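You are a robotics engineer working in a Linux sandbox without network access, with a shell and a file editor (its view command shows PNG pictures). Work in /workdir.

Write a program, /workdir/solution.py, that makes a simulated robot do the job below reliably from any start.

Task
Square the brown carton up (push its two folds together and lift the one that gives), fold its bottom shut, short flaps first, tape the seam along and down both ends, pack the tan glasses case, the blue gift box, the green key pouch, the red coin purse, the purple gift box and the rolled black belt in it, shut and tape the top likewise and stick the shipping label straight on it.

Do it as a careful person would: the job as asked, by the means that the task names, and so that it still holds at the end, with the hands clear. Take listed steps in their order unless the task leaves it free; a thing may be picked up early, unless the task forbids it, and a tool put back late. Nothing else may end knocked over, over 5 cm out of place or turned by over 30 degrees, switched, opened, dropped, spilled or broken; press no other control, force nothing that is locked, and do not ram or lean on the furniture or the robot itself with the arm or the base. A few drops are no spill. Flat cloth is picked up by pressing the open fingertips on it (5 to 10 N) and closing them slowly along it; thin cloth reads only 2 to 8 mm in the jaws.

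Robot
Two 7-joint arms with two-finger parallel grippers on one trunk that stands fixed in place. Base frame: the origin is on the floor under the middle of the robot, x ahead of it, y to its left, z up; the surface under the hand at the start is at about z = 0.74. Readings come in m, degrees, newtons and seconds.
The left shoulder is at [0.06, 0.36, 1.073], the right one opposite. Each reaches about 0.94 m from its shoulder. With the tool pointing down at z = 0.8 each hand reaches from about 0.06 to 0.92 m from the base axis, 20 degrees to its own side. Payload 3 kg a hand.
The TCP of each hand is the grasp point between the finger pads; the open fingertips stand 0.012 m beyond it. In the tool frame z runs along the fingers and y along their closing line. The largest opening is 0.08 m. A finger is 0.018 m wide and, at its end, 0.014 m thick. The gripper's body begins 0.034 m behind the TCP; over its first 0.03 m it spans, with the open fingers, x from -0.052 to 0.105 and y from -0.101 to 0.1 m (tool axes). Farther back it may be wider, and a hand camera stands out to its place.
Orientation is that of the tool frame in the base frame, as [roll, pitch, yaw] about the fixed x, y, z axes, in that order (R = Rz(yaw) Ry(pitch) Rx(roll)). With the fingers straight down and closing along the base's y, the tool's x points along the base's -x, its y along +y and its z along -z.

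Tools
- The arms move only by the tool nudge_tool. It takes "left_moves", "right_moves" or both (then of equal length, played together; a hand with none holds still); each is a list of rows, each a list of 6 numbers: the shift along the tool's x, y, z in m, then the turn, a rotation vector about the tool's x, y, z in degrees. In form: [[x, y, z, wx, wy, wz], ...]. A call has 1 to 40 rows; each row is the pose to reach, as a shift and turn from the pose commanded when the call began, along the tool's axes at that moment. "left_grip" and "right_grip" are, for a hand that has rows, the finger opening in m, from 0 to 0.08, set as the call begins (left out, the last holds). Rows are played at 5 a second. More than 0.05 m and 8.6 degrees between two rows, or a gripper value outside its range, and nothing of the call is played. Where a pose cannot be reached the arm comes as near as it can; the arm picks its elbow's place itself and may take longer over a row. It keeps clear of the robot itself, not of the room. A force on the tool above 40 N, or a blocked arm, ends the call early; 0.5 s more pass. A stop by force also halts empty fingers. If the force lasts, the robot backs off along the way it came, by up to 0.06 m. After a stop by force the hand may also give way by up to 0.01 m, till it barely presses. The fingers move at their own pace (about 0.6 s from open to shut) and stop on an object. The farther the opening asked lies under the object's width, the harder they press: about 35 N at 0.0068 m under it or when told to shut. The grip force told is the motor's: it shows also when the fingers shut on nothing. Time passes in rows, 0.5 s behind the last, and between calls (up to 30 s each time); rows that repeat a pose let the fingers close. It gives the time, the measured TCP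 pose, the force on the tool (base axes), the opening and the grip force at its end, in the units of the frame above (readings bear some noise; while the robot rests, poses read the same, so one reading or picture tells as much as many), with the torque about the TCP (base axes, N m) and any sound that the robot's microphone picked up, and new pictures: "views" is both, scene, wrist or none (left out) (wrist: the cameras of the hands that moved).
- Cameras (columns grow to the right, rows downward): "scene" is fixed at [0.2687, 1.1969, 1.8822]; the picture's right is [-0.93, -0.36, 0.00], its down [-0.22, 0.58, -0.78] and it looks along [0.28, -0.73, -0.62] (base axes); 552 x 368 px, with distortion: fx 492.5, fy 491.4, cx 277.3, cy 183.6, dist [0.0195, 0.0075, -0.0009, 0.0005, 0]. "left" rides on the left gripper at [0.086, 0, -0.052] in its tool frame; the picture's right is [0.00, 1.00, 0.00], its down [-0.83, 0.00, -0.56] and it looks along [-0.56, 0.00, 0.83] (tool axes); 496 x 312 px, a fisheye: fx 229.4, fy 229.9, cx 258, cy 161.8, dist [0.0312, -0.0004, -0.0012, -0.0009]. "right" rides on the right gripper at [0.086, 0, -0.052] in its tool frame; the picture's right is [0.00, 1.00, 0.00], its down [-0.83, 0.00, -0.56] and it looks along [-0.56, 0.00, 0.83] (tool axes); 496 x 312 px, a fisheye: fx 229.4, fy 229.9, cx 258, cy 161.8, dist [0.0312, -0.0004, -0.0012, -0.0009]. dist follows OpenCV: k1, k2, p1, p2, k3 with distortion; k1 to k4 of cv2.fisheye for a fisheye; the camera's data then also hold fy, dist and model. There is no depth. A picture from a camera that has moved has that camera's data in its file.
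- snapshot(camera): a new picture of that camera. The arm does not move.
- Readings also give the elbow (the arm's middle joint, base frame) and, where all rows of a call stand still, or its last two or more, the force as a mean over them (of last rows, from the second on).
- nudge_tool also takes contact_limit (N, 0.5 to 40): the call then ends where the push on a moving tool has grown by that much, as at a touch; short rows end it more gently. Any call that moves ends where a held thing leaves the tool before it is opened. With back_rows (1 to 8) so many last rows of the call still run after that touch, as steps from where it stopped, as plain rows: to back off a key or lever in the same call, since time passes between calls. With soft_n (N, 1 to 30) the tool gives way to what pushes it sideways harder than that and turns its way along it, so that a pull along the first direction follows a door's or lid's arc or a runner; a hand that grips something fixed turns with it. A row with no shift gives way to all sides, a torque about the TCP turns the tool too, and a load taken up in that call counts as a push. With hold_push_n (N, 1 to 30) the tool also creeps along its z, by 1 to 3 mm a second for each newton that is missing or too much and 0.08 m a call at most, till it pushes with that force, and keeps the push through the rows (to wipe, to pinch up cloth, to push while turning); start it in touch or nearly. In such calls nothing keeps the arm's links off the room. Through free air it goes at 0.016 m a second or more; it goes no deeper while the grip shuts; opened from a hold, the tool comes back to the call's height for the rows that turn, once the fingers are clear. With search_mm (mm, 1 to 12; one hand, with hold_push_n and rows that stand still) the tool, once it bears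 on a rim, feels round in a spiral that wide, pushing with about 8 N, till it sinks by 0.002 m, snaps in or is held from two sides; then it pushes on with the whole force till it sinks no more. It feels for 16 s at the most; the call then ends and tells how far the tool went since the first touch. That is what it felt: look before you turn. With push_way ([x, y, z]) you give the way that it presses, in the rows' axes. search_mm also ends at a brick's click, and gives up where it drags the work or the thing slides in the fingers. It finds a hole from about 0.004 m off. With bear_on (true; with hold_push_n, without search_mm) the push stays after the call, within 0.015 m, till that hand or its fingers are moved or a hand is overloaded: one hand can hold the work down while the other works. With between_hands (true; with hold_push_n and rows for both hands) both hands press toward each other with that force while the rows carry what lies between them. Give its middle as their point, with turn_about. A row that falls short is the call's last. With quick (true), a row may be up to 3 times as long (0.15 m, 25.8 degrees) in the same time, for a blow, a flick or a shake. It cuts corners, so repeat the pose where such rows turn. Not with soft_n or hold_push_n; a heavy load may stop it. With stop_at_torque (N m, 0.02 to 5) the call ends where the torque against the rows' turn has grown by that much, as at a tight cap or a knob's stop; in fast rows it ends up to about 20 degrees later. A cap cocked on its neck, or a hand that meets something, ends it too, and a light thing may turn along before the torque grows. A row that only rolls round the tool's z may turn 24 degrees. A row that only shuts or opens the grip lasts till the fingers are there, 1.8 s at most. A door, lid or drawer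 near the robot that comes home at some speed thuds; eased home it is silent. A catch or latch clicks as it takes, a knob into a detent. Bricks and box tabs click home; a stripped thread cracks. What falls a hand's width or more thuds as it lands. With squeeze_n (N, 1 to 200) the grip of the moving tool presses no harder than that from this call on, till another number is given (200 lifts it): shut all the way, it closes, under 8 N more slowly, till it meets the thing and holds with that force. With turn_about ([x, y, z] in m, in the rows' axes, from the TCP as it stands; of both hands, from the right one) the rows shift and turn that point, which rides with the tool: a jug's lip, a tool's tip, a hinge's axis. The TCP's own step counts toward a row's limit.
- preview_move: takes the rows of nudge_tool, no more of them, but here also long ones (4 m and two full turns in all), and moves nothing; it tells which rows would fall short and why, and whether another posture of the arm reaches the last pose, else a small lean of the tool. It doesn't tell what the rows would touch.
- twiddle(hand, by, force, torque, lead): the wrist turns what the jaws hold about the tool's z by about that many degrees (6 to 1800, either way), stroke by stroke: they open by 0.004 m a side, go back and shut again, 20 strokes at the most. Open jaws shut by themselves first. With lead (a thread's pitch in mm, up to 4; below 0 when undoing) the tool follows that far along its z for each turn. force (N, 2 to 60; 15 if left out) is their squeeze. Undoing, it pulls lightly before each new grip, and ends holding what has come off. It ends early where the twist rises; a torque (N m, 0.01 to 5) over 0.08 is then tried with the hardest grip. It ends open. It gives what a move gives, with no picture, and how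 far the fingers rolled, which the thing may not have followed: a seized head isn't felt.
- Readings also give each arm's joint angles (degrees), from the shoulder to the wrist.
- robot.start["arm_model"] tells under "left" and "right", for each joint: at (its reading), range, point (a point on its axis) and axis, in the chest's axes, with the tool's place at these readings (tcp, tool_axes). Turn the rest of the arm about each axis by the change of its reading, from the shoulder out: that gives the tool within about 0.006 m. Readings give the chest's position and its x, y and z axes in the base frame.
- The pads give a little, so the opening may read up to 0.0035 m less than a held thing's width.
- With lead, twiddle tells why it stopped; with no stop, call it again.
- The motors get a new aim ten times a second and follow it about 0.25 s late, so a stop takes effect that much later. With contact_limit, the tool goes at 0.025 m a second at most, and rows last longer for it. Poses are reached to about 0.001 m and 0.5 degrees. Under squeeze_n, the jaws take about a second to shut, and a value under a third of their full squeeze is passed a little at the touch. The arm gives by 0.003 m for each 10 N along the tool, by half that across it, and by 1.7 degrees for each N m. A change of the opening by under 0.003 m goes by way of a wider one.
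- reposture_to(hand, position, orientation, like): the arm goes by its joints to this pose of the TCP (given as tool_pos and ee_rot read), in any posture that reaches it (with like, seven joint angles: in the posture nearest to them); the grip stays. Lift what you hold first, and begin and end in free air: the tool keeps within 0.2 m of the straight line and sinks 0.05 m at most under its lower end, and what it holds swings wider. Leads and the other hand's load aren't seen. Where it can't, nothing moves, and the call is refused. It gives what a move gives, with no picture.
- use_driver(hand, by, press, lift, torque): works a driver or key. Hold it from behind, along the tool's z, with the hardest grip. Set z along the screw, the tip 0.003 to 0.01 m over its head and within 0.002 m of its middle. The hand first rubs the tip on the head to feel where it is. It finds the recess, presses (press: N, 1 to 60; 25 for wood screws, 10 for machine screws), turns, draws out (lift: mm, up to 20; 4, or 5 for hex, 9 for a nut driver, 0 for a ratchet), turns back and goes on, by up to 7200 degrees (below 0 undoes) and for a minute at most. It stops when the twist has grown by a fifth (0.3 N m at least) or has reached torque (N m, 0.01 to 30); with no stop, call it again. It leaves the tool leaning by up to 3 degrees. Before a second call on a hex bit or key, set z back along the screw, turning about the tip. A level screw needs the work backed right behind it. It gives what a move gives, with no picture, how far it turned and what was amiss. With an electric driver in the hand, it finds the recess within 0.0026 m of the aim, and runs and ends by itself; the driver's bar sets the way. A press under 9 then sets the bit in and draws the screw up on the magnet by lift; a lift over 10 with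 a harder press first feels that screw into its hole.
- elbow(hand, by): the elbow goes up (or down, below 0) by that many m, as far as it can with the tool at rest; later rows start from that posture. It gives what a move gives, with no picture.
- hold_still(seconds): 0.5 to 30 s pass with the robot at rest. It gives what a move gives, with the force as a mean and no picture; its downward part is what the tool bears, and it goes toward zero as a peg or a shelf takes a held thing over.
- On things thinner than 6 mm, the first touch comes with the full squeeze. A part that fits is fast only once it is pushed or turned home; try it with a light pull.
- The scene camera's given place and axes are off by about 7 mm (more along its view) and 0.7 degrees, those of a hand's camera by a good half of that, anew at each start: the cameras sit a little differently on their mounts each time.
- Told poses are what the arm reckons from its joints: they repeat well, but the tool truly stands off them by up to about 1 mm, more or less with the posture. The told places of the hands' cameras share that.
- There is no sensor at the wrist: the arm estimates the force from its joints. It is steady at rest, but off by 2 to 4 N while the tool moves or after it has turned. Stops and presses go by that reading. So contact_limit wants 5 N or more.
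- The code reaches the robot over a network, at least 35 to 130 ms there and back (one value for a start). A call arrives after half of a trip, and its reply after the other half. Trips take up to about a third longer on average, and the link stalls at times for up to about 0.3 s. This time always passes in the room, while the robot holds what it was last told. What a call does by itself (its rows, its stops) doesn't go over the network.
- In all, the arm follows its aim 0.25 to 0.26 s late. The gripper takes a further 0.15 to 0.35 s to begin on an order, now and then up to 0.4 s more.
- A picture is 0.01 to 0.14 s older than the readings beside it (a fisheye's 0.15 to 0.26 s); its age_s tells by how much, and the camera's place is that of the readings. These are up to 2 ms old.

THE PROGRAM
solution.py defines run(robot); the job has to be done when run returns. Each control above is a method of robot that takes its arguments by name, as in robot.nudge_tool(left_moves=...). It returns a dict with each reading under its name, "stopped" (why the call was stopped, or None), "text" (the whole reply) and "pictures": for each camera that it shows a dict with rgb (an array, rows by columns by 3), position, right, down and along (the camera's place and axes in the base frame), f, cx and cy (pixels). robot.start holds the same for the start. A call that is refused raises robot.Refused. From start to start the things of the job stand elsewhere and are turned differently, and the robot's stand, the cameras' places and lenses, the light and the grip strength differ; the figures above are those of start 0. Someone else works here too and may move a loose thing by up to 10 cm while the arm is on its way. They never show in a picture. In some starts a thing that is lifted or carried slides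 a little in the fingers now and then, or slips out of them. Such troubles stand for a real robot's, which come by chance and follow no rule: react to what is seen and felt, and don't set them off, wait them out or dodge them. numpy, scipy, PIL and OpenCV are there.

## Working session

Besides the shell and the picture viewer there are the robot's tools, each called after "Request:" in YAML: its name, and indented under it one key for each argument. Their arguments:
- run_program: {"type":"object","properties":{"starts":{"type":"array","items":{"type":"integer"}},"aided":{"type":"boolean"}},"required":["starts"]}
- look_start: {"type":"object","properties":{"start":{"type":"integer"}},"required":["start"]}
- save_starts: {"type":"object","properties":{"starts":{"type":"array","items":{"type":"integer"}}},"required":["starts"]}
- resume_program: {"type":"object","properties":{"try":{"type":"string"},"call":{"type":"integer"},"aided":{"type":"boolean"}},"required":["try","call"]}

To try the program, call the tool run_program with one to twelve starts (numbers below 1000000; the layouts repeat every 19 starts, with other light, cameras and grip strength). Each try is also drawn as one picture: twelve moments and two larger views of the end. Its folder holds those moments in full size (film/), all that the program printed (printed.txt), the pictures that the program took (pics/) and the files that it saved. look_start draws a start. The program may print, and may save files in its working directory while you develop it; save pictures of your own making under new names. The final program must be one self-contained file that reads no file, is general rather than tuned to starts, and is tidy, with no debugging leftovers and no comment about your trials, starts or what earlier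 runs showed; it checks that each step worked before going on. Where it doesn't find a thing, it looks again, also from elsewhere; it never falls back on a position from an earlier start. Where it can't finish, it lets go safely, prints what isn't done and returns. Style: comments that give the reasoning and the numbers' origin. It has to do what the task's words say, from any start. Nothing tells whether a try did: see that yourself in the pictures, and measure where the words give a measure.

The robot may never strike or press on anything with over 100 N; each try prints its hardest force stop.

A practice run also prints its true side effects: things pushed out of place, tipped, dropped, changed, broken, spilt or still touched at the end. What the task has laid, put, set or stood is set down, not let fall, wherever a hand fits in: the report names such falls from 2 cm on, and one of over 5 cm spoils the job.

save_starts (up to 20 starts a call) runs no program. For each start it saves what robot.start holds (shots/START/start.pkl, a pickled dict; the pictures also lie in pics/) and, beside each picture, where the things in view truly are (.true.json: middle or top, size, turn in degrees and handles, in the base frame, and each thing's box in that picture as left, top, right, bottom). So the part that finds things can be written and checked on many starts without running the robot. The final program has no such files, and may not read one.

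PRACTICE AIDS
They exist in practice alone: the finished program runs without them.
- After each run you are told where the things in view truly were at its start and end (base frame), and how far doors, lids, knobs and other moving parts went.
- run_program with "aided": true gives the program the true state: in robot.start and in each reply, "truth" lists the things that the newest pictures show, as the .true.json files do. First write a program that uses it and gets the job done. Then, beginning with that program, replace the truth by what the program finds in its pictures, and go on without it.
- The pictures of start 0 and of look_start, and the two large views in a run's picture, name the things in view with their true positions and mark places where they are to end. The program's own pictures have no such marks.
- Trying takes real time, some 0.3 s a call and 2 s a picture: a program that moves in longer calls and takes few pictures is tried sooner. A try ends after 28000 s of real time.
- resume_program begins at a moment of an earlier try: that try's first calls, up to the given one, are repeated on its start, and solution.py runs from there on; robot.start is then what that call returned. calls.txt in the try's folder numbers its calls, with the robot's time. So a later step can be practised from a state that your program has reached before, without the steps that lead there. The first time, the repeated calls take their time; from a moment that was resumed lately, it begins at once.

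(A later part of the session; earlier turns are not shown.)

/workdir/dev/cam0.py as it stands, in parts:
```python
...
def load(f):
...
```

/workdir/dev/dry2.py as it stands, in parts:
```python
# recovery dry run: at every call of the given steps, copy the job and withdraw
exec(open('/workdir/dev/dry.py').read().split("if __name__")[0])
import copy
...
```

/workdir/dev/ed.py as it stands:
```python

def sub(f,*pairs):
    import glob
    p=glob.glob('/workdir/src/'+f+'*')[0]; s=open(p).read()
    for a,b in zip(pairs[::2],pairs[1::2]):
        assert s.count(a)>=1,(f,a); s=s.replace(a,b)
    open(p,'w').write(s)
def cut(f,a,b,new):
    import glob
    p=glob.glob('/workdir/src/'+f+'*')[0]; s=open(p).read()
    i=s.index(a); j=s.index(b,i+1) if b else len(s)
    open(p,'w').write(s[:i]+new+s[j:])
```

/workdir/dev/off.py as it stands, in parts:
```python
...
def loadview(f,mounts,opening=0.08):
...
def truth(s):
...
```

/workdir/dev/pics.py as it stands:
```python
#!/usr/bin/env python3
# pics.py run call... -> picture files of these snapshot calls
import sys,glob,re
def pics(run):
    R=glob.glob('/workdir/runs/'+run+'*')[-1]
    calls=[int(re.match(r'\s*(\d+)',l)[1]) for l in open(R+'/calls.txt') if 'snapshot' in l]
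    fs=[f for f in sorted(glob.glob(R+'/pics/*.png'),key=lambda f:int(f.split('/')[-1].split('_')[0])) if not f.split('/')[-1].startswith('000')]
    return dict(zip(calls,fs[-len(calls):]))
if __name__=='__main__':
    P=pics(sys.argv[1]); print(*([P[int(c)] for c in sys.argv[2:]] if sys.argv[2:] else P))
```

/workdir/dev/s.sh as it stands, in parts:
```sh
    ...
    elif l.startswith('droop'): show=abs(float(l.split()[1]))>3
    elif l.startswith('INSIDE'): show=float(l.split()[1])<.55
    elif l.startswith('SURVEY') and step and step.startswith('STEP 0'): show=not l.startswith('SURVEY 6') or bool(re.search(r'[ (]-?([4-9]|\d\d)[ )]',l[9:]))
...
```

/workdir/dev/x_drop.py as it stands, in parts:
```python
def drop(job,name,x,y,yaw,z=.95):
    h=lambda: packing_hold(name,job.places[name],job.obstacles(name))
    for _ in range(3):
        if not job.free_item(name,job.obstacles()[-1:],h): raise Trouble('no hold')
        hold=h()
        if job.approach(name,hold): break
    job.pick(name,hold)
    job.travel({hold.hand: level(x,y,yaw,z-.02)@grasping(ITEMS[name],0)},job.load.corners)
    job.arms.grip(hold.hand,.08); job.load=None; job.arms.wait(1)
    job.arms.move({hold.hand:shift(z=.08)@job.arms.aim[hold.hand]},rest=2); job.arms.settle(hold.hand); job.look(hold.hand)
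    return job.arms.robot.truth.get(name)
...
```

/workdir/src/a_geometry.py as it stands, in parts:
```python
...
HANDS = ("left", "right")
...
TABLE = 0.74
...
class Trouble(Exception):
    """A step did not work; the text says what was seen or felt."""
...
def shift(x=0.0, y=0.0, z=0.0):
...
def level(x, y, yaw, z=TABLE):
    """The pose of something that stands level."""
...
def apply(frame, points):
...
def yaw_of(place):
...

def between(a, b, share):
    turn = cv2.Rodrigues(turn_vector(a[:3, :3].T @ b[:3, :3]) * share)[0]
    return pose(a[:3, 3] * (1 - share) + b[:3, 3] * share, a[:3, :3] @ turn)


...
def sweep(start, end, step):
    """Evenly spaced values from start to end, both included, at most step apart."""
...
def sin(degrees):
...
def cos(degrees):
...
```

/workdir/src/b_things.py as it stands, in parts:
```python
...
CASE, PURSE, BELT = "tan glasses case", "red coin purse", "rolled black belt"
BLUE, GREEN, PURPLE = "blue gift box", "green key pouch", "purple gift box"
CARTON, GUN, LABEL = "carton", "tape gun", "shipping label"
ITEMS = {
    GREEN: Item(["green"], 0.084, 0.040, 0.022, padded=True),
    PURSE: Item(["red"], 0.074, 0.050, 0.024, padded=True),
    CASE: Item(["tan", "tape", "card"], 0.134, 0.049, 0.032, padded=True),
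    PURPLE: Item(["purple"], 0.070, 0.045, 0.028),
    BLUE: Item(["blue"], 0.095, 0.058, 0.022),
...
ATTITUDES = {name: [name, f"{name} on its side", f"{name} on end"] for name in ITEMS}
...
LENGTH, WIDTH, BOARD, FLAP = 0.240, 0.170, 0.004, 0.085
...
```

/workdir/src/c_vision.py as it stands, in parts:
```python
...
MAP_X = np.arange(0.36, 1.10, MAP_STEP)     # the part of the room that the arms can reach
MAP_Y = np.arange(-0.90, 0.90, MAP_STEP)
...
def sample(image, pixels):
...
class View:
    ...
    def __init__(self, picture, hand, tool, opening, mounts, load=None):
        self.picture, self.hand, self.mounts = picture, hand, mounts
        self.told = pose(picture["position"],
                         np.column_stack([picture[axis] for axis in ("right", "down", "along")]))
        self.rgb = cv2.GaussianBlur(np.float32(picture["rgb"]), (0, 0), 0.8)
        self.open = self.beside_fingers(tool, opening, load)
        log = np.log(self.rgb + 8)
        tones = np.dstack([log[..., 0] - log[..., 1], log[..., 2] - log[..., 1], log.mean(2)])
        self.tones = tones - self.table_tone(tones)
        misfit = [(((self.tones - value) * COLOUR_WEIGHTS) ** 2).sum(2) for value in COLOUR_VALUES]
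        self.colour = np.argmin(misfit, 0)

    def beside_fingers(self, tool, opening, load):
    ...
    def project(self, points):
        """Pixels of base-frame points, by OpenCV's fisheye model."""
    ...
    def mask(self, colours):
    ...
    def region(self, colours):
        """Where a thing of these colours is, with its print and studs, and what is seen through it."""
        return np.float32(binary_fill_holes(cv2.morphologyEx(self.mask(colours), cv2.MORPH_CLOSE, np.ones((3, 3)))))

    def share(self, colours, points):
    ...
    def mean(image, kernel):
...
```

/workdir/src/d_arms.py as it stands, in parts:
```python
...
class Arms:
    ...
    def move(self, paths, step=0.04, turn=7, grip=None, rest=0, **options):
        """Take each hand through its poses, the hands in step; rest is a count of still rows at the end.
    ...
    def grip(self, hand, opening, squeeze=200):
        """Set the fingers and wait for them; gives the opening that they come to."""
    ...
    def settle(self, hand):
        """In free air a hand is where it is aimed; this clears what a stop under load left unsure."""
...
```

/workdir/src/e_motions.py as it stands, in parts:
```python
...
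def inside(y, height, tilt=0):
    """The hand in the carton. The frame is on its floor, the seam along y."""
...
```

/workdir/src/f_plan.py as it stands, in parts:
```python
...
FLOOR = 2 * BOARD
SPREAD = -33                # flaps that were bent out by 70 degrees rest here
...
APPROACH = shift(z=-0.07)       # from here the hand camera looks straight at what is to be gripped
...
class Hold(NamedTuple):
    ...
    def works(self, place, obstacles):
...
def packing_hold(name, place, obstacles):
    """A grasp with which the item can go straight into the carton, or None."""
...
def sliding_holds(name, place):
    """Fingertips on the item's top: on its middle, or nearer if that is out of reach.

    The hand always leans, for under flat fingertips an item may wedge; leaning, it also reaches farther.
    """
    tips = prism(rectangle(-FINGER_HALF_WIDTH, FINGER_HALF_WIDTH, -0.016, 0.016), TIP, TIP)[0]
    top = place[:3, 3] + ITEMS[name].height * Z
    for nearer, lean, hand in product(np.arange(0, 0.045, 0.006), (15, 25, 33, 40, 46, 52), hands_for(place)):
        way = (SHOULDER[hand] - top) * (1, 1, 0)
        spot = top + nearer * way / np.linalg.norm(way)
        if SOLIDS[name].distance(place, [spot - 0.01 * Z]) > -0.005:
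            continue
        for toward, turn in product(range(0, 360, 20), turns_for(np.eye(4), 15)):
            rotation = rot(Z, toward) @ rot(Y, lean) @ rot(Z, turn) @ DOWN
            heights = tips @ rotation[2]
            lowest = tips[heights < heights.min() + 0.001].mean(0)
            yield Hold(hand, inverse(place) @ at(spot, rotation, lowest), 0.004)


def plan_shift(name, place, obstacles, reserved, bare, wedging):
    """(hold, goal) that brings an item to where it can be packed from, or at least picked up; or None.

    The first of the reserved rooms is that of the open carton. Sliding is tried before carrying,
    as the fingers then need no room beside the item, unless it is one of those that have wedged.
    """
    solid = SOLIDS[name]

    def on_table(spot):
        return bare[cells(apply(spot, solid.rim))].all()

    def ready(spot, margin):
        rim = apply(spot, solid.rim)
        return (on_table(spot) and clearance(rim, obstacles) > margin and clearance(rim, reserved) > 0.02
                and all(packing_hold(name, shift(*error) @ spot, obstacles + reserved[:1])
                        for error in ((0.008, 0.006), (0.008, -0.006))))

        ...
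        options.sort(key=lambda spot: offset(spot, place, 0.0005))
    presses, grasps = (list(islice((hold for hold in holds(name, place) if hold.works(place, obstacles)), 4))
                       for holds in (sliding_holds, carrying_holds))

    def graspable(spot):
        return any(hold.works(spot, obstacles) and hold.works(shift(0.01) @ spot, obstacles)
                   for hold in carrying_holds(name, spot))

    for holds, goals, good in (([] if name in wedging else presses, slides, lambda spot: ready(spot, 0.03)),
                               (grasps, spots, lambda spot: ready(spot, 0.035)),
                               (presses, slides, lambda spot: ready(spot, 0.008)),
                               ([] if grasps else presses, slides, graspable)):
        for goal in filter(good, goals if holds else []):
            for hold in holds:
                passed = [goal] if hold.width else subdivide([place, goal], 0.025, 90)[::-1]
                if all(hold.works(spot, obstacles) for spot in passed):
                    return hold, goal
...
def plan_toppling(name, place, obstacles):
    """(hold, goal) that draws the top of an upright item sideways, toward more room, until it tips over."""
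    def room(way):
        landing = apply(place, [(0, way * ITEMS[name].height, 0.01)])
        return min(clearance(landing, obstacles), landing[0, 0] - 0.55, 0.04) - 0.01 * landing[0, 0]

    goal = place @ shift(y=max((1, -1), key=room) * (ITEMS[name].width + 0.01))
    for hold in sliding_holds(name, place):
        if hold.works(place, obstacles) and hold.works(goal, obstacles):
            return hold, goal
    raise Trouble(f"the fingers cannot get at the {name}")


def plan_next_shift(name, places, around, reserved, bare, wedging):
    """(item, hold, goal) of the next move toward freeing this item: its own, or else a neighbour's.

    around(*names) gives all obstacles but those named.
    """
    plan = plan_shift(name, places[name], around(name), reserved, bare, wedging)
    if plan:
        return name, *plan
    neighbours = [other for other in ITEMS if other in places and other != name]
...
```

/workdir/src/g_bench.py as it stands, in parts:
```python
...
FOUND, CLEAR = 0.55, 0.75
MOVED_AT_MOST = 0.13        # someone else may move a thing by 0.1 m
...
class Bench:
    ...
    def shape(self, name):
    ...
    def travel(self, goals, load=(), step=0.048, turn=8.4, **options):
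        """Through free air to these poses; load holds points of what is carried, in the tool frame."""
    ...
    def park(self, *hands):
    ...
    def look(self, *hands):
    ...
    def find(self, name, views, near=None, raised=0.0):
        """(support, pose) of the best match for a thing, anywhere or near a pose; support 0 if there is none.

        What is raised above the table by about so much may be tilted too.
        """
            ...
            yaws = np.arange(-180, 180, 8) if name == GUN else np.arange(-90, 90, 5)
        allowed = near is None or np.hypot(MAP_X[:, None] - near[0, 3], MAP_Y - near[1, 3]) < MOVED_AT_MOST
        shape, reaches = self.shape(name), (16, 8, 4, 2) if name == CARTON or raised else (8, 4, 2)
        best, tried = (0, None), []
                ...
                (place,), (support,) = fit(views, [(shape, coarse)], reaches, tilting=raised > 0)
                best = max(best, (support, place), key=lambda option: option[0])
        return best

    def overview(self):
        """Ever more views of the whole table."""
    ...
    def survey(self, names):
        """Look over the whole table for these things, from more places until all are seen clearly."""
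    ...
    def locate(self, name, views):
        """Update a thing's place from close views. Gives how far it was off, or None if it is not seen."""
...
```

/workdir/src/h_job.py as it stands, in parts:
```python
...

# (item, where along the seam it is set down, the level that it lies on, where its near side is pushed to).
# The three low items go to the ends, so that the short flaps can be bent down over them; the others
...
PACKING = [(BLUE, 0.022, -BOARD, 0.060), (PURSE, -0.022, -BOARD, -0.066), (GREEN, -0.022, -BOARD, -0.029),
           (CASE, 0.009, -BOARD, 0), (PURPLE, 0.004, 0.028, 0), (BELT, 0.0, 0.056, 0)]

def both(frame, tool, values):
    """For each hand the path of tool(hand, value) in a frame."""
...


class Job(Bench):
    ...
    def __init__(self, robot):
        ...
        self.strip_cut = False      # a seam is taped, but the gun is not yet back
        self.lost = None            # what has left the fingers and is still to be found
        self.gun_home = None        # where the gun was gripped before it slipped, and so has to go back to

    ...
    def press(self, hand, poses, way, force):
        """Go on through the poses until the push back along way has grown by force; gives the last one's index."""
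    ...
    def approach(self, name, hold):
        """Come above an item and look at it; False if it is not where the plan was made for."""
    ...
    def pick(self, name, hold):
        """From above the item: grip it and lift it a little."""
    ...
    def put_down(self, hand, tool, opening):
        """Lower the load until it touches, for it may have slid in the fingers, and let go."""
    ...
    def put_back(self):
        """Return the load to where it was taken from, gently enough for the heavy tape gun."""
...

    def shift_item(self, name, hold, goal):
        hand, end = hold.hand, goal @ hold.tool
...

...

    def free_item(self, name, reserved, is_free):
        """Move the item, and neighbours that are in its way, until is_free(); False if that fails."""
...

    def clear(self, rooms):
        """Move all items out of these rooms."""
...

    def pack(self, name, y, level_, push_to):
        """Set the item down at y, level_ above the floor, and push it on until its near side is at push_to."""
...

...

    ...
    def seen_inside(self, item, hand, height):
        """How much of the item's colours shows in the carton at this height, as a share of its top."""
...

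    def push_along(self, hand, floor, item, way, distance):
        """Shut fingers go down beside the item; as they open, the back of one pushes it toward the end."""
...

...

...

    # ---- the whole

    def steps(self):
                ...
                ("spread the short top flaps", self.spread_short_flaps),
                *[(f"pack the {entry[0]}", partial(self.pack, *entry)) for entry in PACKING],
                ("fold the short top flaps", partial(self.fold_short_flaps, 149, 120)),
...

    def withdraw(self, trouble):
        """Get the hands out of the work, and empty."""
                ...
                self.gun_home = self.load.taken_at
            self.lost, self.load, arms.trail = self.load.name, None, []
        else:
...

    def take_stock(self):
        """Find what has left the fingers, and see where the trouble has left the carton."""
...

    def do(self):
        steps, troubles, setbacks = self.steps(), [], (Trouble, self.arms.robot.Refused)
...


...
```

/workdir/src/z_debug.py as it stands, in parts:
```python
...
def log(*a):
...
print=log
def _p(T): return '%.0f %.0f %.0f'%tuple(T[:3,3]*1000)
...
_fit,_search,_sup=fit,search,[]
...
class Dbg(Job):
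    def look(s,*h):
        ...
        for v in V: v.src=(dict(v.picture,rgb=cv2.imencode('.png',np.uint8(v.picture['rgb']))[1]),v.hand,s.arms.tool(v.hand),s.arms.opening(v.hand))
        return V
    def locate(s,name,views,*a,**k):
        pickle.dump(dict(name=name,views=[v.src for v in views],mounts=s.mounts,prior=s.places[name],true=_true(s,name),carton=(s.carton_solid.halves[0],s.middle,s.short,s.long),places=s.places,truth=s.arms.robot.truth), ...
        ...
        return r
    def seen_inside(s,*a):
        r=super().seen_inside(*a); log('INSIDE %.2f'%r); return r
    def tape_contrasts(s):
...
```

View /workdir/v/a.png

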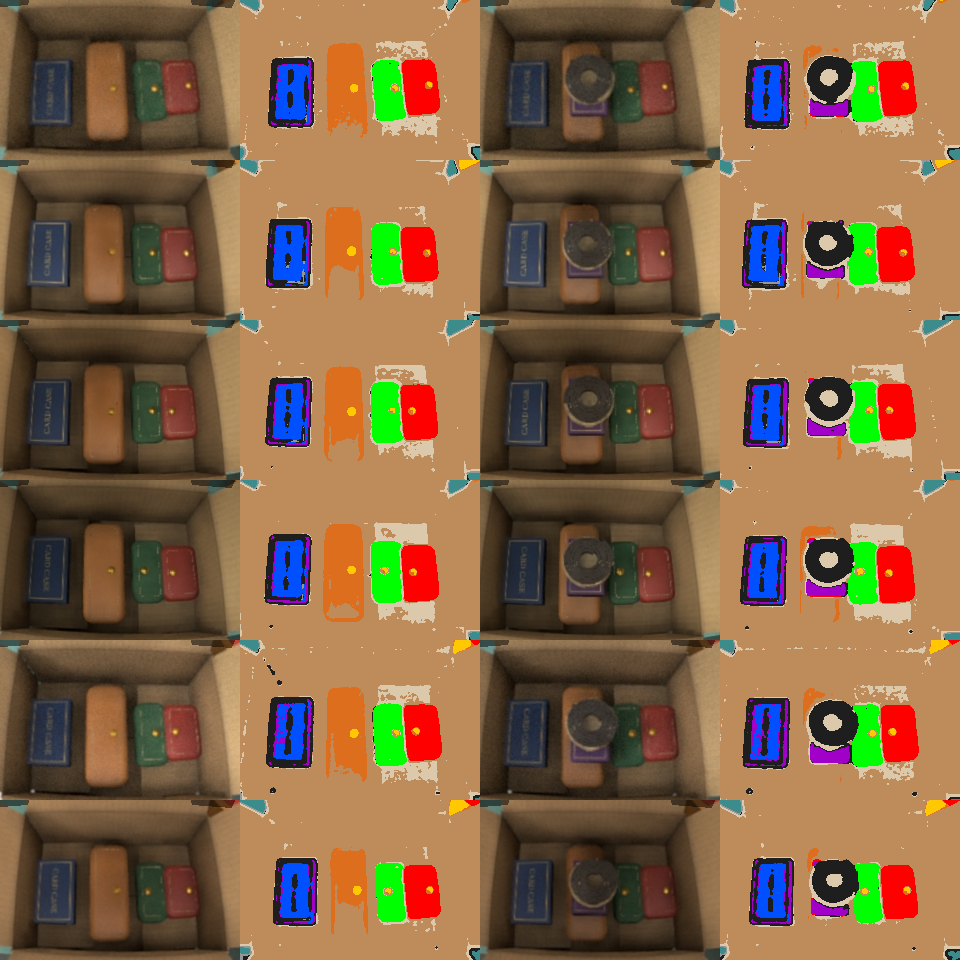

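```bash
cd /workdir; cat > dev/t14.py <<'E'
exec(open('/workdir/dev/off.py').read())
from pics import pics
import pickle,collections
A=collections.defaultdict(list)
for R in sorted(glob.glob('runs/06[0-8]*')):
    P=pics(R[5:]); L=open(R+'/log.txt').read().split('\n')
    for i in [i for i,l in enumerate(L) if l.startswith('INSIDE')]:
        n=int(re.match(r' c(\d+)',[x for x in L[:i] if x.startswith(' c') and 'snap' not in x][-1])[1])+1
        try: k,_,st=pickle.load(open(R+'/state_%d.pkl'%n,'rb'))
        except Exception as e: continue
        v=loadview(P[n],st['mounts']); floor=st['places'][CARTON]@level(0,0,90,FLOOR)
        for j,(name,y,lv,push) in enumerate(PACKING):
            if j<k-13: continue
            it=ITEMS[name]; ys=sweep(-LENGTH/2,LENGTH/2,.003)
            grid=np.stack(np.meshgrid(sweep(-WIDTH/2,WIDTH/2,.003),ys,[lv+it.height]),-1)[:,:,0]
            own=sample(v.mask(it.shape.colours[:1]),v.project(apply(floor,grid)))
            own=cv2.blur(own,(5,5))>.6
            A[name,j==k-13].append((own.mean()*LENGTH*WIDTH/it.length/it.width,np.median(grid[own][:,1]) if own.any() else 0))
for k in sorted(A): a=np.array(A[k]); print(k,len(a),'share %.2f..%.2f  y %.3f..%.3f'%(a[:,0].min(),a[:,0].max(),a[:,1].min(),a[:,1].max()))
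E
OMP_NUM_THREADS=1 python3 dev/t14.py
```

```text
('blue gift box', True) 11 share 0.51..0.65  y 0.087..0.090
('green key pouch', False) 23 share 0.00..0.00  y 0.000..0.000
('green key pouch', True) 11 share 0.00..0.88  y -0.048..0.000
('purple gift box', False) 45 share 0.00..0.00  y 0.000..0.000
('purple gift box', True) 11 share 0.00..0.89  y 0.000..0.006
('red coin purse', False) 11 share 0.00..0.00  y 0.000..0.000
('red coin purse', True) 12 share 0.00..1.09  y -0.090..0.000
('rolled black belt', False) 56 share 0.00..0.08  y 0.000..0.096
('rolled black belt', True) 11 share 0.00..0.60  y 0.000..0.006
('tan glasses case', False) 34 share 0.00..0.00  y 0.000..0.000
('tan glasses case', True) 11 share 0.00..0.78  y 0.000..0.009
```

```bash
cd /workdir; sed -i "s/            A\[name,j==k-13\]/            if j==k-13 and own.mean()*LENGTH*WIDTH\/it.length\/it.width<.45: print(R,n,name,P[n],own.mean()*LENGTH*WIDTH\/it.length\/it.width)\n&/" dev/t14.py; OMP_NUM_THREADS=1 python3 dev/t14.py | grep runs
```

```text
runs/062_start175 212 red coin purse /workdir/runs/062_start175/pics/250_right.png 0.0
runs/062_start175 232 green key pouch /workdir/runs/062_start175/pics/271_left.png 0.0
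runs/062_start175 251 tan glasses case /workdir/runs/062_start175/pics/291_right.png 0.0
runs/062_start175 266 purple gift box /workdir/runs/062_start175/pics/307_left.png 0.0
runs/062_start175 298 rolled black belt /workdir/runs/062_start175/pics/341_right.png 0.0
runs/062_start178 181 red coin purse /workdir/runs/062_start178/pics/213_right.png 0.0
runs/062_start178 201 green key pouch /workdir/runs/062_start178/pics/235_left.png 0.0
runs/062_start178 220 tan glasses case /workdir/runs/062_start178/pics/255_right.png 0.0
runs/062_start178 248 purple gift box /workdir/runs/062_start178/pics/284_left.png 0.0
runs/062_start178 277 rolled black belt /workdir/runs/062_start178/pics/315_right.png 0.0
```

```bash
cd /workdir; cat > /tmp/e.py <<'E'
exec(open('/workdir/dev/ed.py').read())
# cache of regions
sub('c_','''        self.colour = np.argmin(misfit, 0)
''','''        self.colour, self.regions = np.argmin(misfit, 0), {}
''','''        return np.float32(binary_fill_holes(cv2.morphologyEx(self.mask(colours), cv2.MORPH_CLOSE, np.ones((3, 3)))))
''','''        key = tuple(colours)
        if key not in self.regions:
            closed = cv2.morphologyEx(self.mask(colours), cv2.MORPH_CLOSE, np.ones((3, 3)))
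            self.regions[key] = np.float32(binary_fill_holes(closed))
        return self.regions[key]
''')
sub('g_','''        allowed = near is None or np.hypot(MAP_X[:, None] - near[0, 3], MAP_Y - near[1, 3]) < MOVED_AT_MOST
''','''        if near is None:
            allowed = self.bare if raised else True
        else:
            allowed = np.hypot(MAP_X[:, None] - near[0, 3], MAP_Y - near[1, 3]) < MOVED_AT_MOST
''','''what is raised''' if 0 else '''        What is raised above the table by about so much may be tilted too.''','''        An item that lies on other things, raised above the table by about so much, may be tilted too.''')
sub('a_','def between(a, b, share):','''def flattened(place):
    """The same place and heading, but level on the table."""
    return level(*place[:2, 3], yaw_of(place))


def between(a, b, share):''')
sub('f_','top = place[:3, 3] + ITEMS[name].height * Z','top = apply(place, ITEMS[name].height * Z)',
'''        rim = apply(spot, solid.rim)
        return (on_table(spot) and clearance''','''        spot = flattened(spot)
        rim = apply(spot, solid.rim)
        return (on_table(spot) and clearance''',
'def plan_shift(name, place, obstacles, reserved, bare, wedging):','def plan_shift(name, place, obstacles, reserved, bare, rather_carried):',
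'unless it is one of those that have wedged.','unless it is among those rather carried.',
'([] if name in wedging else presses','([] if name in rather_carried else presses',
'def plan_next_shift(name, places, around, reserved, bare, wedging):','def plan_next_shift(name, places, around, reserved, bare, rather_carried):',
', bare, wedging)',', bare, rather_carried)')
cut('h_','    def shift_item','    def free_item','''    def carry(self, name, hold, goal):
        hand, end = hold.hand, goal @ hold.tool
        self.pick(name, hold)
        self.travel({hand: end @ APPROACH}, self.load.corners)
        self.arms.move({hand: shift(z=0.02) @ end})
        self.put_down(hand, end, hold.opening)
        self.places[name] = goal

    def slide(self, name, hold, goal):
        hand, start, end = hold.hand, self.places[name] @ hold.tool, goal @ hold.tool
        self.arms.move({hand: shift(z=0.006) @ start}, step=0.02, grip=hold.opening, rest=2)
        self.press(hand, [shift(z=-depth) @ start for depth in np.arange(0, 0.008, 0.001)], Z, 5)
        end[2, 3] = self.arms.aim[hand][2, 3]
        self.wedging.add(name)      # unless it gets there without a stop
        if not self.arms.move({hand: end}, step=0.01, contact_limit=25):
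            self.wedging.remove(name)
        self.places[name] = shift(*(self.arms.aim[hand] - start)[:2, 3]) @ self.places[name]

    def draw_off(self, name, hold, goal):
        """Slide an item away from what it leans on, so slowly that the fingertips can follow its top down."""
        hand, (start, end) = hold.hand, (shift(z=0.015) @ place @ hold.tool for place in (self.places[name], goal))
        self.arms.move({hand: start}, step=0.02, grip=hold.opening, rest=2)
        self.arms.move({hand: [start] * 10 + [between(start, end, share) for share in np.linspace(0, 1, 30)]},
                       hold_push_n=7, push_way=(-start[2, :3]).tolist())
        self.arms.settle(hand)
        self.places[name] = flattened(goal)

    def shift_item(self, name, hold, goal):
        if self.approach(name, hold):
            way = self.carry if hold.width else self.draw_off if self.is_raised(name) else self.slide
            way(name, hold, goal)
            self.arms.move({hold.hand: self.arms.aim[hold.hand] @ APPROACH}, rest=2)
            self.arms.grip(hold.hand, 0.08)
            if not self.lost and self.locate(name, self.look(hold.hand)) is None:
                self.survey([name])

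''')
cut('h_','    def pack(self','    def push_along','''    def pack(self, name):
        item, (y, level_, push_to) = ITEMS[name], PACKING[name]

        def hold_now():
            return packing_hold(name, self.places[name], self.obstacles(name))

        for _ in range(4):
            if not self.free_item(name, self.obstacles()[-1:], hold_now):
                raise Trouble(f"the fingers cannot get at the {name}")
            hold = hold_now()
            if self.approach(name, hold):
                break
        else:
            raise Trouble(f"the {name} is not seen clearly")
        hand, way = hold.hand, np.sign(push_to)
        self.pick(name, hold)
        load = self.load
        self.travel({hand: self.floor() @ inside(0, 0.26)}, load.corners)
        if self.locate(CARTON, self.look(hand)) is None:
            raise Trouble("the carton is not seen under the hand")
        # The gripper is nearly as long as the carton; tilting it takes the fingers farther toward an end.
        # The stack's first item comes down on the roomy side too, so that no finger lands on a neighbour.
        floor, side = self.floor(), way or int(level_ < 0)

        def over(y, tilt, room):
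            height = level_ + room + item.grip_height * cos(tilt) + item.width / 2 * abs(sin(tilt))
            return floor @ inside(y, height, tilt)

        way_down = [inside(0, 0.23), inside(0, 0.14), inside(0.022 * side, 0.11, 12 * side)]
        self.arms.move({hand: [floor @ tool for tool in way_down] + [over(0.022 * side, 12 * side, 0.02)]}, step=0.03)
        self.put_down(hand, [over(0.022 * side, 12 * side, 0.006), over(y, 12 * way, 0.006), over(y, 12 * way, 0)],
                      item.width + 0.007)
        del self.places[name]
        self.arms.move({hand: floor @ inside(y, max(level_, 0) + item.height + 0.028, 12 * way)})
        if way:
            self.push_along(hand, floor, item, way, abs(push_to))
        self.leave_carton(hand)
        if self.spot_inside(name, hand) is None:
            self.lost = load
            raise Trouble(f"the {name} is not seen in the carton")

    def leave_carton(self, hand):
        way_up = [shift(z=0.04) @ self.arms.aim[hand]] + [self.floor() @ inside(0, height) for height in (0.15, 0.26)]
        self.arms.move({hand: way_up}, rest=2)
        self.arms.settle(hand)

    def spot_inside(self, name, hand):
        """From above the carton: where along the seam an item shows, or None."""
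        item, (view,) = ITEMS[name], self.look(hand)
        grid = np.stack(np.meshgrid(sweep(-WIDTH / 2, WIDTH / 2, 0.003), sweep(-LENGTH / 2, LENGTH / 2, 0.003),
                                    [PACKING[name].level + item.height]), -1)[:, :, 0]
        own = cv2.blur(sample(view.mask(item.shape.colours[:1]), view.project(apply(self.floor(), grid))), (5, 5)) > 0.6
        # Its main colour covers half of its top or more; the other items' rims make up less than a tenth.
        seen = own.mean() * LENGTH * WIDTH > 0.2 * item.length * item.width
        return np.median(grid[own][:, 1]) if seen else None

''')
cut('h_','# (item, where along','def both(','''
class Spot(NamedTuple):
    """Where along the seam an item is set down, how high above the floor, and where its near side is pushed to."""
    y: float
    level: float
    push_to: float = 0.0


# The three low items go to the ends, so that the short flaps can be bent down over them; the others
# make a stack of 86 mm in the middle, where the floor is one board lower.
PACKING = {BLUE: Spot(0.022, -BOARD, 0.060), PURSE: Spot(-0.022, -BOARD, -0.066), GREEN: Spot(-0.022, -BOARD, -0.029),
           CASE: Spot(0.009, -BOARD), PURPLE: Spot(0.004, 0.028), BELT: Spot(0.0, 0.056)}


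''')
sub('h_','*[(f"pack the {entry[0]}", partial(self.pack, *entry)) for entry in PACKING],','*[(f"pack the {name}", partial(self.pack, name)) for name in PACKING],',
'''            self.lost, self.load, arms.trail = self.load.name, None, []''','''            self.lost, self.load, arms.trail = self.lost or self.load, None, []''',
'# what has left the fingers and is still to be found','# the load that has left the fingers and is still to be found')
cut('h_','    def take_stock','        self.lost = None\n        if self.walls','''    def is_raised(self, name):
        return self.places[name][2, 3] > TABLE + 0.004

    def look_for_fallen(self, name):
        """Note where an item is, on whichever face and on whatever it has landed; gives its attitude."""
        for attitude in ATTITUDES[name]:
            self.places.pop(attitude, None)
        for views in self.overview():
            found = []
            for raised, attitude in product((0, 0.015, 0.045, 0.075), ATTITUDES[name]):
                support, place = self.find(attitude, views, None, raised)
                found.append((support - 0.1 * bool(raised), attitude, place))   # free to tilt, any shape fits better
            support, attitude, place = max(found, key=lambda option: option[0])
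            if support > CLEAR:
                break
        if support < FOUND:
            raise Trouble(f"the {name} is not seen on the table")
        self.places[attitude] = place
        if not self.is_raised(attitude):
            self.places[attitude] = flattened(place)
        return attitude

    def lay_flat(self, name):
        """Get an item that has slipped from the fingers to lie flat on the table again."""
        for _ in range(5):
            attitude = self.look_for_fallen(name)
            place, obstacles = self.places[attitude], self.obstacles(attitude)
            if self.is_raised(attitude):
                plan = plan_shift(attitude, place, obstacles, obstacles[-1:], self.bare, [attitude])
            elif attitude != name:
                plan = plan_toppling(attitude, place, obstacles)
            else:
                return
            if plan is None:
                raise Trouble(f"the fingers cannot get at the {attitude}")
            self.shift_item(attitude, *plan)
        raise Trouble(f"the {name} does not lie flat")

    def fish_out(self, load):
        """If a load has fallen into the carton, take it back to the table, so that it can be set down properly."""
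        name, hand, floor = load.name, load.hand, self.floor()
        self.travel({hand: floor @ inside(0, 0.26)}, grip=0.08)
        for _ in range(3):
            y = self.spot_inside(name, hand)
            if y is None:
                return
            # The gripper can go 15 mm off the middle. A finger that lands on the item draws it along as it shuts.
            way_down = [floor @ inside(np.clip(y, -0.015, 0.015), height)
                        for height in (0.13, PACKING[name].level + ITEMS[name].grip_height)]
            self.arms.move({hand: way_down[0]}, step=0.03, grip=0.08)
            self.arms.move({hand: way_down[1]}, contact_limit=7)
            if self.arms.grip(hand, 0, squeeze=25) > 0.018:
                self.load = load
            self.leave_carton(hand)
            if self.load:
                self.put_back()
                return
        raise Trouble(f"the {name} has fallen into the carton, where the fingers cannot get at it")

    def take_stock(self):
        """Find what has left the fingers, and see where the trouble has left the carton."""
        if self.lost and self.lost.name == GUN:
            self.places.pop(GUN, None)
            self.survey([GUN])
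        elif self.lost:
            if self.short == SPREAD:
                self.fish_out(self.lost)
            self.lay_flat(self.lost.name)
''')
sub('h_','    def withdraw(self, trouble):','    # ---- after a trouble\n\n    def withdraw(self, trouble):')
s=open('/workdir/src/h_job.py').read()
i=s.index('    # ---- the whole'); j=s.index('    # ---- after a trouble'); k=s.index('    def do(self)')
open('/workdir/src/h_job.py','w').write(s[:i]+s[j:k]+s[i:j]+s[k:])
sub('f_','''    for hold in sliding_holds(name, place):
        if hold.works(place, obstacles) and hold.works(goal, obstacles):
            return hold, goal
    raise Trouble(f"the fingers cannot get at the {name}")
''','''    return next(((hold, goal) for hold in sliding_holds(name, place)
                 if hold.works(place, obstacles) and hold.works(goal, obstacles)), None)
''','until it tips over."""','until it tips over; or None."""')
sub('z_','''    def seen_inside(s,*a):
        r=super().seen_inside(*a); log('INSIDE %.2f'%r); return r''','''    def spot_inside(s,*a):
        r=super().spot_inside(*a); log('INSIDE',r and round(r*1000)); return r
    def look_for_fallen(s,n):
        _sup.clear(); s._sv=1; s.arms.robot.truth={}; s._V=[]
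        try: r=super().look_for_fallen(n)
        finally:
            s._sv=0; pickle.dump(dict(names=[n],views=s.__dict__.pop('_V'),mounts=s.mounts,places=s.places,truth=s.arms.robot.truth,bare=s.bare),open('fall_%d.pkl'%s.arms.robot.n,'wb'))
        P=s.places[r]; t=s.arms.robot.truth.get(n)
        log('FALLEN',r,_p(P@shift(z=ITEMS[r].height/2)),'yaw %.0f tilt %.0f'%(yaw_of(P),np.degrees(np.arccos(min(1,P[2,2])))),max(x for x in _sup if x[0]=='f'),t and (t['centre'],t['yaw'],t['tilt'])); return r''',
'''        return V
''','''        s.__dict__.get('_V',[]).extend(v.src for v in V)
        return V
''')
s=open('/workdir/dev/s.sh').read().replace("show=float(l.split()[1])<.55","show='None' in l"); open('/workdir/dev/s.sh','w').write(s)
E
python3 /tmp/e.py; grep -n "PACKING\|seen_inside\|find_fallen" dev/dry*.py dev/t10.py | cut -c1-200
cat > dev/x1.py <<'E'

def recover(job,name,load):
    job.lost=load
    for _ in range(2):
        try: job.park(*HANDS); job.take_stock(); return log('RECOVERED',name)
        except Trouble as e: log('T',e); job.withdraw(e)
    job.lost=None
def test(job,name,spot,rng,z=.94,n=4,want=lambda t:True):
    for _ in range(n):
        if name not in job.places: return
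        try: t=drop(job,name,*spot(),rng.uniform(-25,25),z)
        except Trouble as e: log('T',name,e); job.withdraw(e); job.take_stock(); continue
        log('fell',name,t and (t['centre'],t['yaw'],t['tilt']))
        if t and abs(t['centre'][2]-TABLE-ITEMS[name].height/2)<.002: job.places[name]=level(*t['centre'][:2],t['yaw']); continue
        recover(job,name,job._load)
        if not t or want(t): return
def experiment(job):
    rng=np.random.default_rng(1); U=rng.uniform
    g=job.places[GUN]; P=lambda *p: apply(g,(*p,0))[:2]; tilted=lambda t:10<t['tilt']%90<80
    test(job,GREEN,lambda:P(U(-.09,-.02),U(-.018,-.005)),rng)
    test(job,BLUE,lambda:(.64,U(-.15,-.12)),rng,.97)
    test(job,PURSE,lambda:job.places[CASE][:2,3]+U(-.04,.04,2),rng,want=tilted)
    test(job,BLUE,lambda:P(U(-.07,-.02),U(-.025,-.012)),rng,want=tilted)
    test(job,BELT,lambda:(.64,U(.12,.16)),rng,.97)
E
sed -i 's/job.arms.grip(hold.hand,.08); job.load=None;/job.arms.grip(hold.hand,.08); job._load,job.load=job.load,None;/' dev/x_drop.py; src/mk.py 25 runs/068_start206/state_177.pkl dev/x_drop.py dev/x1.py
```

```text
dev/dry.py:101:    def seen_inside(s,*a): return 1
dev/t10.py:11:        nm=next(e[0] for e in PACKING if e[0] in d['places']); it=ITEMS[nm]
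```

Request:
resume_program:
  try: "068_start206"
  call: 177
  aided: true

```text
start 206: the program ran to its end; ended at 1544 s after 422 calls; force stops 0; side effects: order belt was dropped, not set down; rolled black belt was let fall 21 cm into its place; picture: runs/071_start206/film.png
truly, at the start (base frame, m): brown carton middle [0.669, 0.104, 0.742], turned -92.0 degrees; tan glasses case middle [0.71, 0.363, 0.756], turned -109.0 degrees; brown carton inside top [0.624, 0.106, 0.828], turned -92.0 degrees; blue gift box middle [0.634, -0.452, 0.751], turned 81.0 degrees; green key pouch middle [0.746, -0.416, 0.751], turned -7.0 degrees; red coin purse middle [0.595, 0.32, 0.752], turned -87.0 degrees; purple gift box middle [0.917, -0.451, 0.754], turned -139.0 degrees; rolled black belt middle [0.601, 0.54, 0.755], turned -67.0 degrees; shipping label middle [0.83, 0.424, 0.815], turned -101.0 degrees; brown carton back wall middle [0.664, -0.065, 0.752], turned to 178.0 degrees (shut 90.0, open 0.0); brown carton back bottom flap middle [0.57, -0.063, 0.752], turned to 0.0 degrees (shut 90.0, open 0.0); brown carton back top flap middle [0.758, -0.068, 0.752], turned to 0.0 degrees (shut 90.0, open 0.0); red tape gun middle [0.777, -0.269, 0.769], turned 7.0 degrees; brown carton left bottom flap middle [0.58, 0.142, 0.749], turned to 0.0 degrees (shut 90.0, open 0.0); brown carton left wall middle [0.67, 0.139, 0.749], turned to 2.0 degrees (shut 90.0, open 0.0); brown carton front bottom flap middle [0.575, 0.107, 0.742], turned to 0.0 degrees (shut 90.0, open 0.0)
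truly, at the end (base frame, m): brown carton middle [0.556, 0.003, 0.792], turned 87.0 degrees; tan glasses case middle [0.712, 0.363, 0.756], turned -109.0 degrees; brown carton inside top [0.643, 0.0, 0.748], turned 87.0 degrees; blue gift box middle [0.62, -0.405, 0.751], turned 0.0 degrees; green key pouch middle [0.744, -0.382, 0.751], turned -90.0 degrees; red coin purse middle [0.639, 0.373, 0.752], turned -22.0 degrees; purple gift box middle [0.917, -0.451, 0.754], turned -139.0 degrees; rolled black belt middle [0.642, 0.007, 0.759], turned 86.0 degrees; shipping label middle [0.83, 0.424, 0.815], turned -101.0 degrees; brown carton right top flap middle [0.648, 0.148, 0.875], turned to -32.8 degrees (shut 90.0, open 0.0); brown carton left top flap middle [0.638, -0.142, 0.876], turned to -32.5 degrees (shut 90.0, open 0.0); brown carton right wall middle [0.648, 0.125, 0.792], turned to 87.8 degrees (shut 90.0, open 0.0); brown carton left wall middle [0.638, -0.119, 0.792], turned to 87.8 degrees (shut 90.0, open 0.0); red tape gun middle [0.772, -0.268, 0.769], turned 8.0 degrees; brown carton front top flap middle [0.533, 0.004, 0.88], turned to -32.2 degrees (shut 90.0, open 0.0); label feeder middle [0.855, 0.419, 0.777], turned -101.0 degrees
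truly, parts that move: brown carton back wall turns from 90 (shut) to 0 (open) degrees: 178 at the start, 92.2 to 178 on the way, 92.2 at the end; brown carton back bottom flap turns from 90 (shut) to 0 (open) degrees: 0 at the start, 0 to 90 on the way, 90 at the end; brown carton back top flap turns from 90 (shut) to 0 (open) degrees: 0 at the start, -32.2 to 0 on the way, -32.2 at the end; brown carton left bottom flap turns from 90 (shut) to 0 (open) degrees: 0 at the start, 0 to 89.9 on the way, 89.9 at the end; brown carton left wall turns from 90 (shut) to 0 (open) degrees: 2 at the start, 2 to 87.8 on the way, 87.8 at the end; brown carton front bottom flap turns from 90 (shut) to 0 (open) degrees: 0 at the start, 0 to 90.2 on the way, 90.2 at the end; brown carton left top flap turns from 90 (shut) to 0 (open) degrees: -32.8 at the start, -32.8 to -32.5 on the way, -32.5 at the end; brown carton right top flap turns from 90 (shut) to 0 (open) degrees: -32.8 at the start, -32.8 to -32.5 on the way, -32.8 at the end
```

```bash
cd /workdir; R=runs/$(ls runs | tail -1); echo $R; grep -v "^LOC" $R/log.txt | awk '!/^ c/ || /STOP|SHORT|REFUSED/' | cut -c1-170
```

```text
runs/071_start206
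fell green key pouch ([0.692, -0.304, 0.797], -18.0, 0)
INSIDE None
FALLEN green key pouch 692 -304 797 yaw -17 tilt 0 f0.93 ([0.692, -0.304, 0.797], -18.0, 0)
SHIFT green key pouch right carry 740 -384 740
FALLEN green key pouch 740 -384 751 yaw -91 tilt 0 f0.94 ([0.74, -0.384, 0.751], -90.0, 0)
RECOVERED green key pouch
fell blue gift box ([0.661, -0.009, 0.757], -2.0, 176)
INSIDE -9
 c249 t659 |R 634 -446 758 F0,0,1 w58  STOP stopped in row 2 (right hand): the force on the tool changed by as much as was asked; the commanded pose now lies on the row's
FALLEN blue gift box 636 -436 751 yaw 81 tilt 0 f0.97 ([0.636, -0.436, 0.751], 81.0, 180)
RECOVERED blue gift box
fell red coin purse ([0.704, 0.389, 0.784], -5.0, 0)
INSIDE None
FALLEN red coin purse 704 388 784 yaw -5 tilt 2 f0.90 ([0.704, 0.389, 0.784], -5.0, 0)
SHIFT red coin purse left slide 643 424 772
FALLEN red coin purse 668 398 768 yaw -18 tilt 30 f0.97 ([0.669, 0.399, 0.768], -18.0, 31)
SHIFT red coin purse left carry 620 417 740
FALLEN red coin purse 619 417 752 yaw -31 tilt 0 f0.99 ([0.62, 0.418, 0.752], -30.0, 0)
RECOVERED red coin purse
fell red coin purse ([0.714, 0.324, 0.784], 13.0, 0)
INSIDE None
FALLEN red coin purse 713 325 784 yaw 12 tilt 0 f0.97 ([0.714, 0.324, 0.784], 13.0, 0)
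SHIFT red coin purse left carry 780 265 740
 c367 t973 |L 780 265 760 F0,2,1 w50  STOP stopped in row 2 (left hand): the force on the tool changed by as much as was asked; the commanded pose now lies on the row's l
FALLEN red coin purse 780 265 752 yaw 59 tilt 0 f0.89 ([0.781, 0.266, 0.752], 60.0, 0)
RECOVERED red coin purse
fell red coin purse ([0.712, 0.349, 0.784], 14.0, 0)
INSIDE None
FALLEN red coin purse 712 349 784 yaw 14 tilt 1 f0.97 ([0.712, 0.349, 0.784], 14.0, 0)
SHIFT red coin purse left carry 760 249 740
FALLEN red coin purse 759 249 752 yaw 31 tilt 0 f0.89 ([0.76, 0.249, 0.752], 30.0, 0)
RECOVERED red coin purse
fell red coin purse ([0.693, 0.359, 0.784], -18.0, 0)
INSIDE None
FALLEN red coin purse 692 358 784 yaw -18 tilt 3 f0.87 ([0.693, 0.359, 0.784], -18.0, 0)
SHIFT red coin purse left slide 634 374 772
FALLEN red coin purse 637 373 752 yaw -22 tilt 0 f0.90 ([0.639, 0.373, 0.752], -22.0, 0)
RECOVERED red coin purse
fell blue gift box ([0.678, -0.412, 0.763], -13.0, 13)
INSIDE None
FALLEN blue gift box on its side 678 -413 762 yaw -13 tilt 86 f0.86 ([0.678, -0.412, 0.763], -13.0, 13)
SHIFT blue gift box on its side right slide 674 -431 760
FALLEN blue gift box 681 -405 763 yaw -13 tilt 13 f0.85 ([0.682, -0.404, 0.763], -13.0, 13)
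SHIFT blue gift box right carry 620 -405 740
FALLEN blue gift box 620 -405 751 yaw -0 tilt 0 f0.97 ([0.62, -0.405, 0.751], 0.0, 0)
RECOVERED blue gift box
fell rolled black belt ([0.642, 0.007, 0.759], 86.0, 180)
INSIDE 3
INSIDE 6
INSIDE 6
T the rolled black belt has fallen into the carton, where the fingers cannot get at it
INSIDE 6
INSIDE 3
INSIDE 6
T the rolled black belt has fallen into the carton, where the fingers cannot get at it
END @599
```

```bash
cd /workdir; cat > /tmp/e.py <<'E'
exec(open('/workdir/dev/ed.py').read())
sub('g_','''                best = max(best, (support, place), key=lambda option: option[0])
        return best''','''                if support > best[0] and place[2, 2] > cos(50):     # tilted farther, it is in another attitude
                    best = support, place
        return best''')
sub('h_','''        """If a load has fallen into the carton, take it back to the table, so that it can be set down properly."""''',
'''        """If a load has fallen into the carton, take it back to the table, so that it can be set down properly.

        Gives False if it stays inside.
        """''','''            if y is None:
                return
''','''            if y is None:
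                return True
''','''                self.put_back()
                return
        raise Trouble(f"the {name} has fallen into the carton, where the fingers cannot get at it")
''','''                self.put_back()
                return True
        return False
''','''        elif self.lost:
            if self.short == SPREAD:
                self.fish_out(self.lost)
            self.lay_flat''','''        elif self.lost and self.short == SPREAD and not self.fish_out(self.lost):
            print(f"The {self.lost.name} stays where it has fallen into the carton: the fingers cannot get at it.")
            self.places.pop(self.lost.name, None)
        elif self.lost:
            self.lay_flat''','''        item, (y, level_, push_to) = ITEMS[name], PACKING[name]
''','''        item, (y, level_, push_to) = ITEMS[name], PACKING[name]
        if name not in self.places:     # it is inside already
            return
''')
s=open('/workdir/dev/dry.py').read().replace("def seen_inside(s,*a): return 1","def spot_inside(s,*a): return 0"); open('/workdir/dev/dry.py','w').write(s)
s=open('/workdir/dev/t10.py').read().replace("e[0] for e in PACKING if e[0] in","e for e in PACKING if e in"); open('/workdir/dev/t10.py','w').write(s)
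E
python3 /tmp/e.py; src/mk.py final; awk 'length>120{print FILENAME":"FNR": "$0}' src/[a-h]*.py | sed 's/^src\///'; cat dev/dry2.py | head -40
```

```text
b_things.py:76:               for attitude, along, up in zip(ATTITUDES[name][1:], (item.length, item.width), (item.width, item.length))})
b_things.py:127:             parts += [apply(level(0, 0, yaw + turn, middle + crease) @ pose((reach - BOARD / 2, 0, 0), rot(Y, -bend)), flap)
f_plan.py:73:     return Solid(*[(x.min() + z / 3, x.min() + 0.15, y.min(), y.max(), z, z + 0.06, 0) for z in sweep(0, 0.24, 0.06)]), place
f_plan.py:169:     points = swept([tool, tool @ shift(z=-0.03), tool @ APPROACH, shift(z=0.03) @ tool, UP @ tool], hand_points(opening))
h_job.py:485:             middle, *sides = (np.mean(view.tones_along(top @ shift(y=y), start, end) @ (1, -1, 0)) for y in (0, -0.05, 0.05))
h_job.py:508:         self.arms.move({hand: [high @ clamping(hand, FLANK - 0.004, 0.01 * cos(roll), roll) for roll in sweep(-180, 0, 6)]
h_job.py:607:         self.arms.move({hand: [floor @ inside(0, height + 0.028), floor @ inside(behind, height + 0.028, -15 * way)]}, grip=0)
# recovery dry run: at every call of the given steps, copy the job and withdraw
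exec(open('/workdir/dev/dry.py').read().split("if __name__")[0])
import copy
def sim2(k):
    j=Dry(layout(k)); out={}; play=FA.play; busy=[0]
    def p(s,rows,opt):
        r=play(s,rows,opt)
        if not busy[0] and j.load and j.i in STEPS:
            busy[0]=1; f=sys._getframe(1)
            while 'h_job' not in f.f_code.co_filename or f.f_code.co_name=='roll': f=f.f_back
            c=copy.copy(j); c.arms=copy.copy(j.arms); c.arms.job=c; c.notes={}; c.places=dict(j.places)
            for a in('aim','q','w'): setattr(c.arms,a,dict(getattr(j.arms,a)))
            c.withdraw(Trouble())
            if c.notes: out[j.i,f.f_lineno]=', '.join('%s %.0f'%(a[1],v) for a,v in c.notes.items())
            busy[0]=0
        return r
    FA.play=p
    for j.i,(t,f) in enumerate(j.steps()): f()
    FA.play=play
    return '%d st%.2f\n'%(k,j.station[1,3])+''.join('  %s %s\n'%(a,v[:200]) for a,v in out.items())
STEPS=eval(sys.argv[2])
from multiprocessing import Pool
for r in Pool(2).imap(sim2,eval(sys.argv[1])): print(r,end='',flush=True)
```

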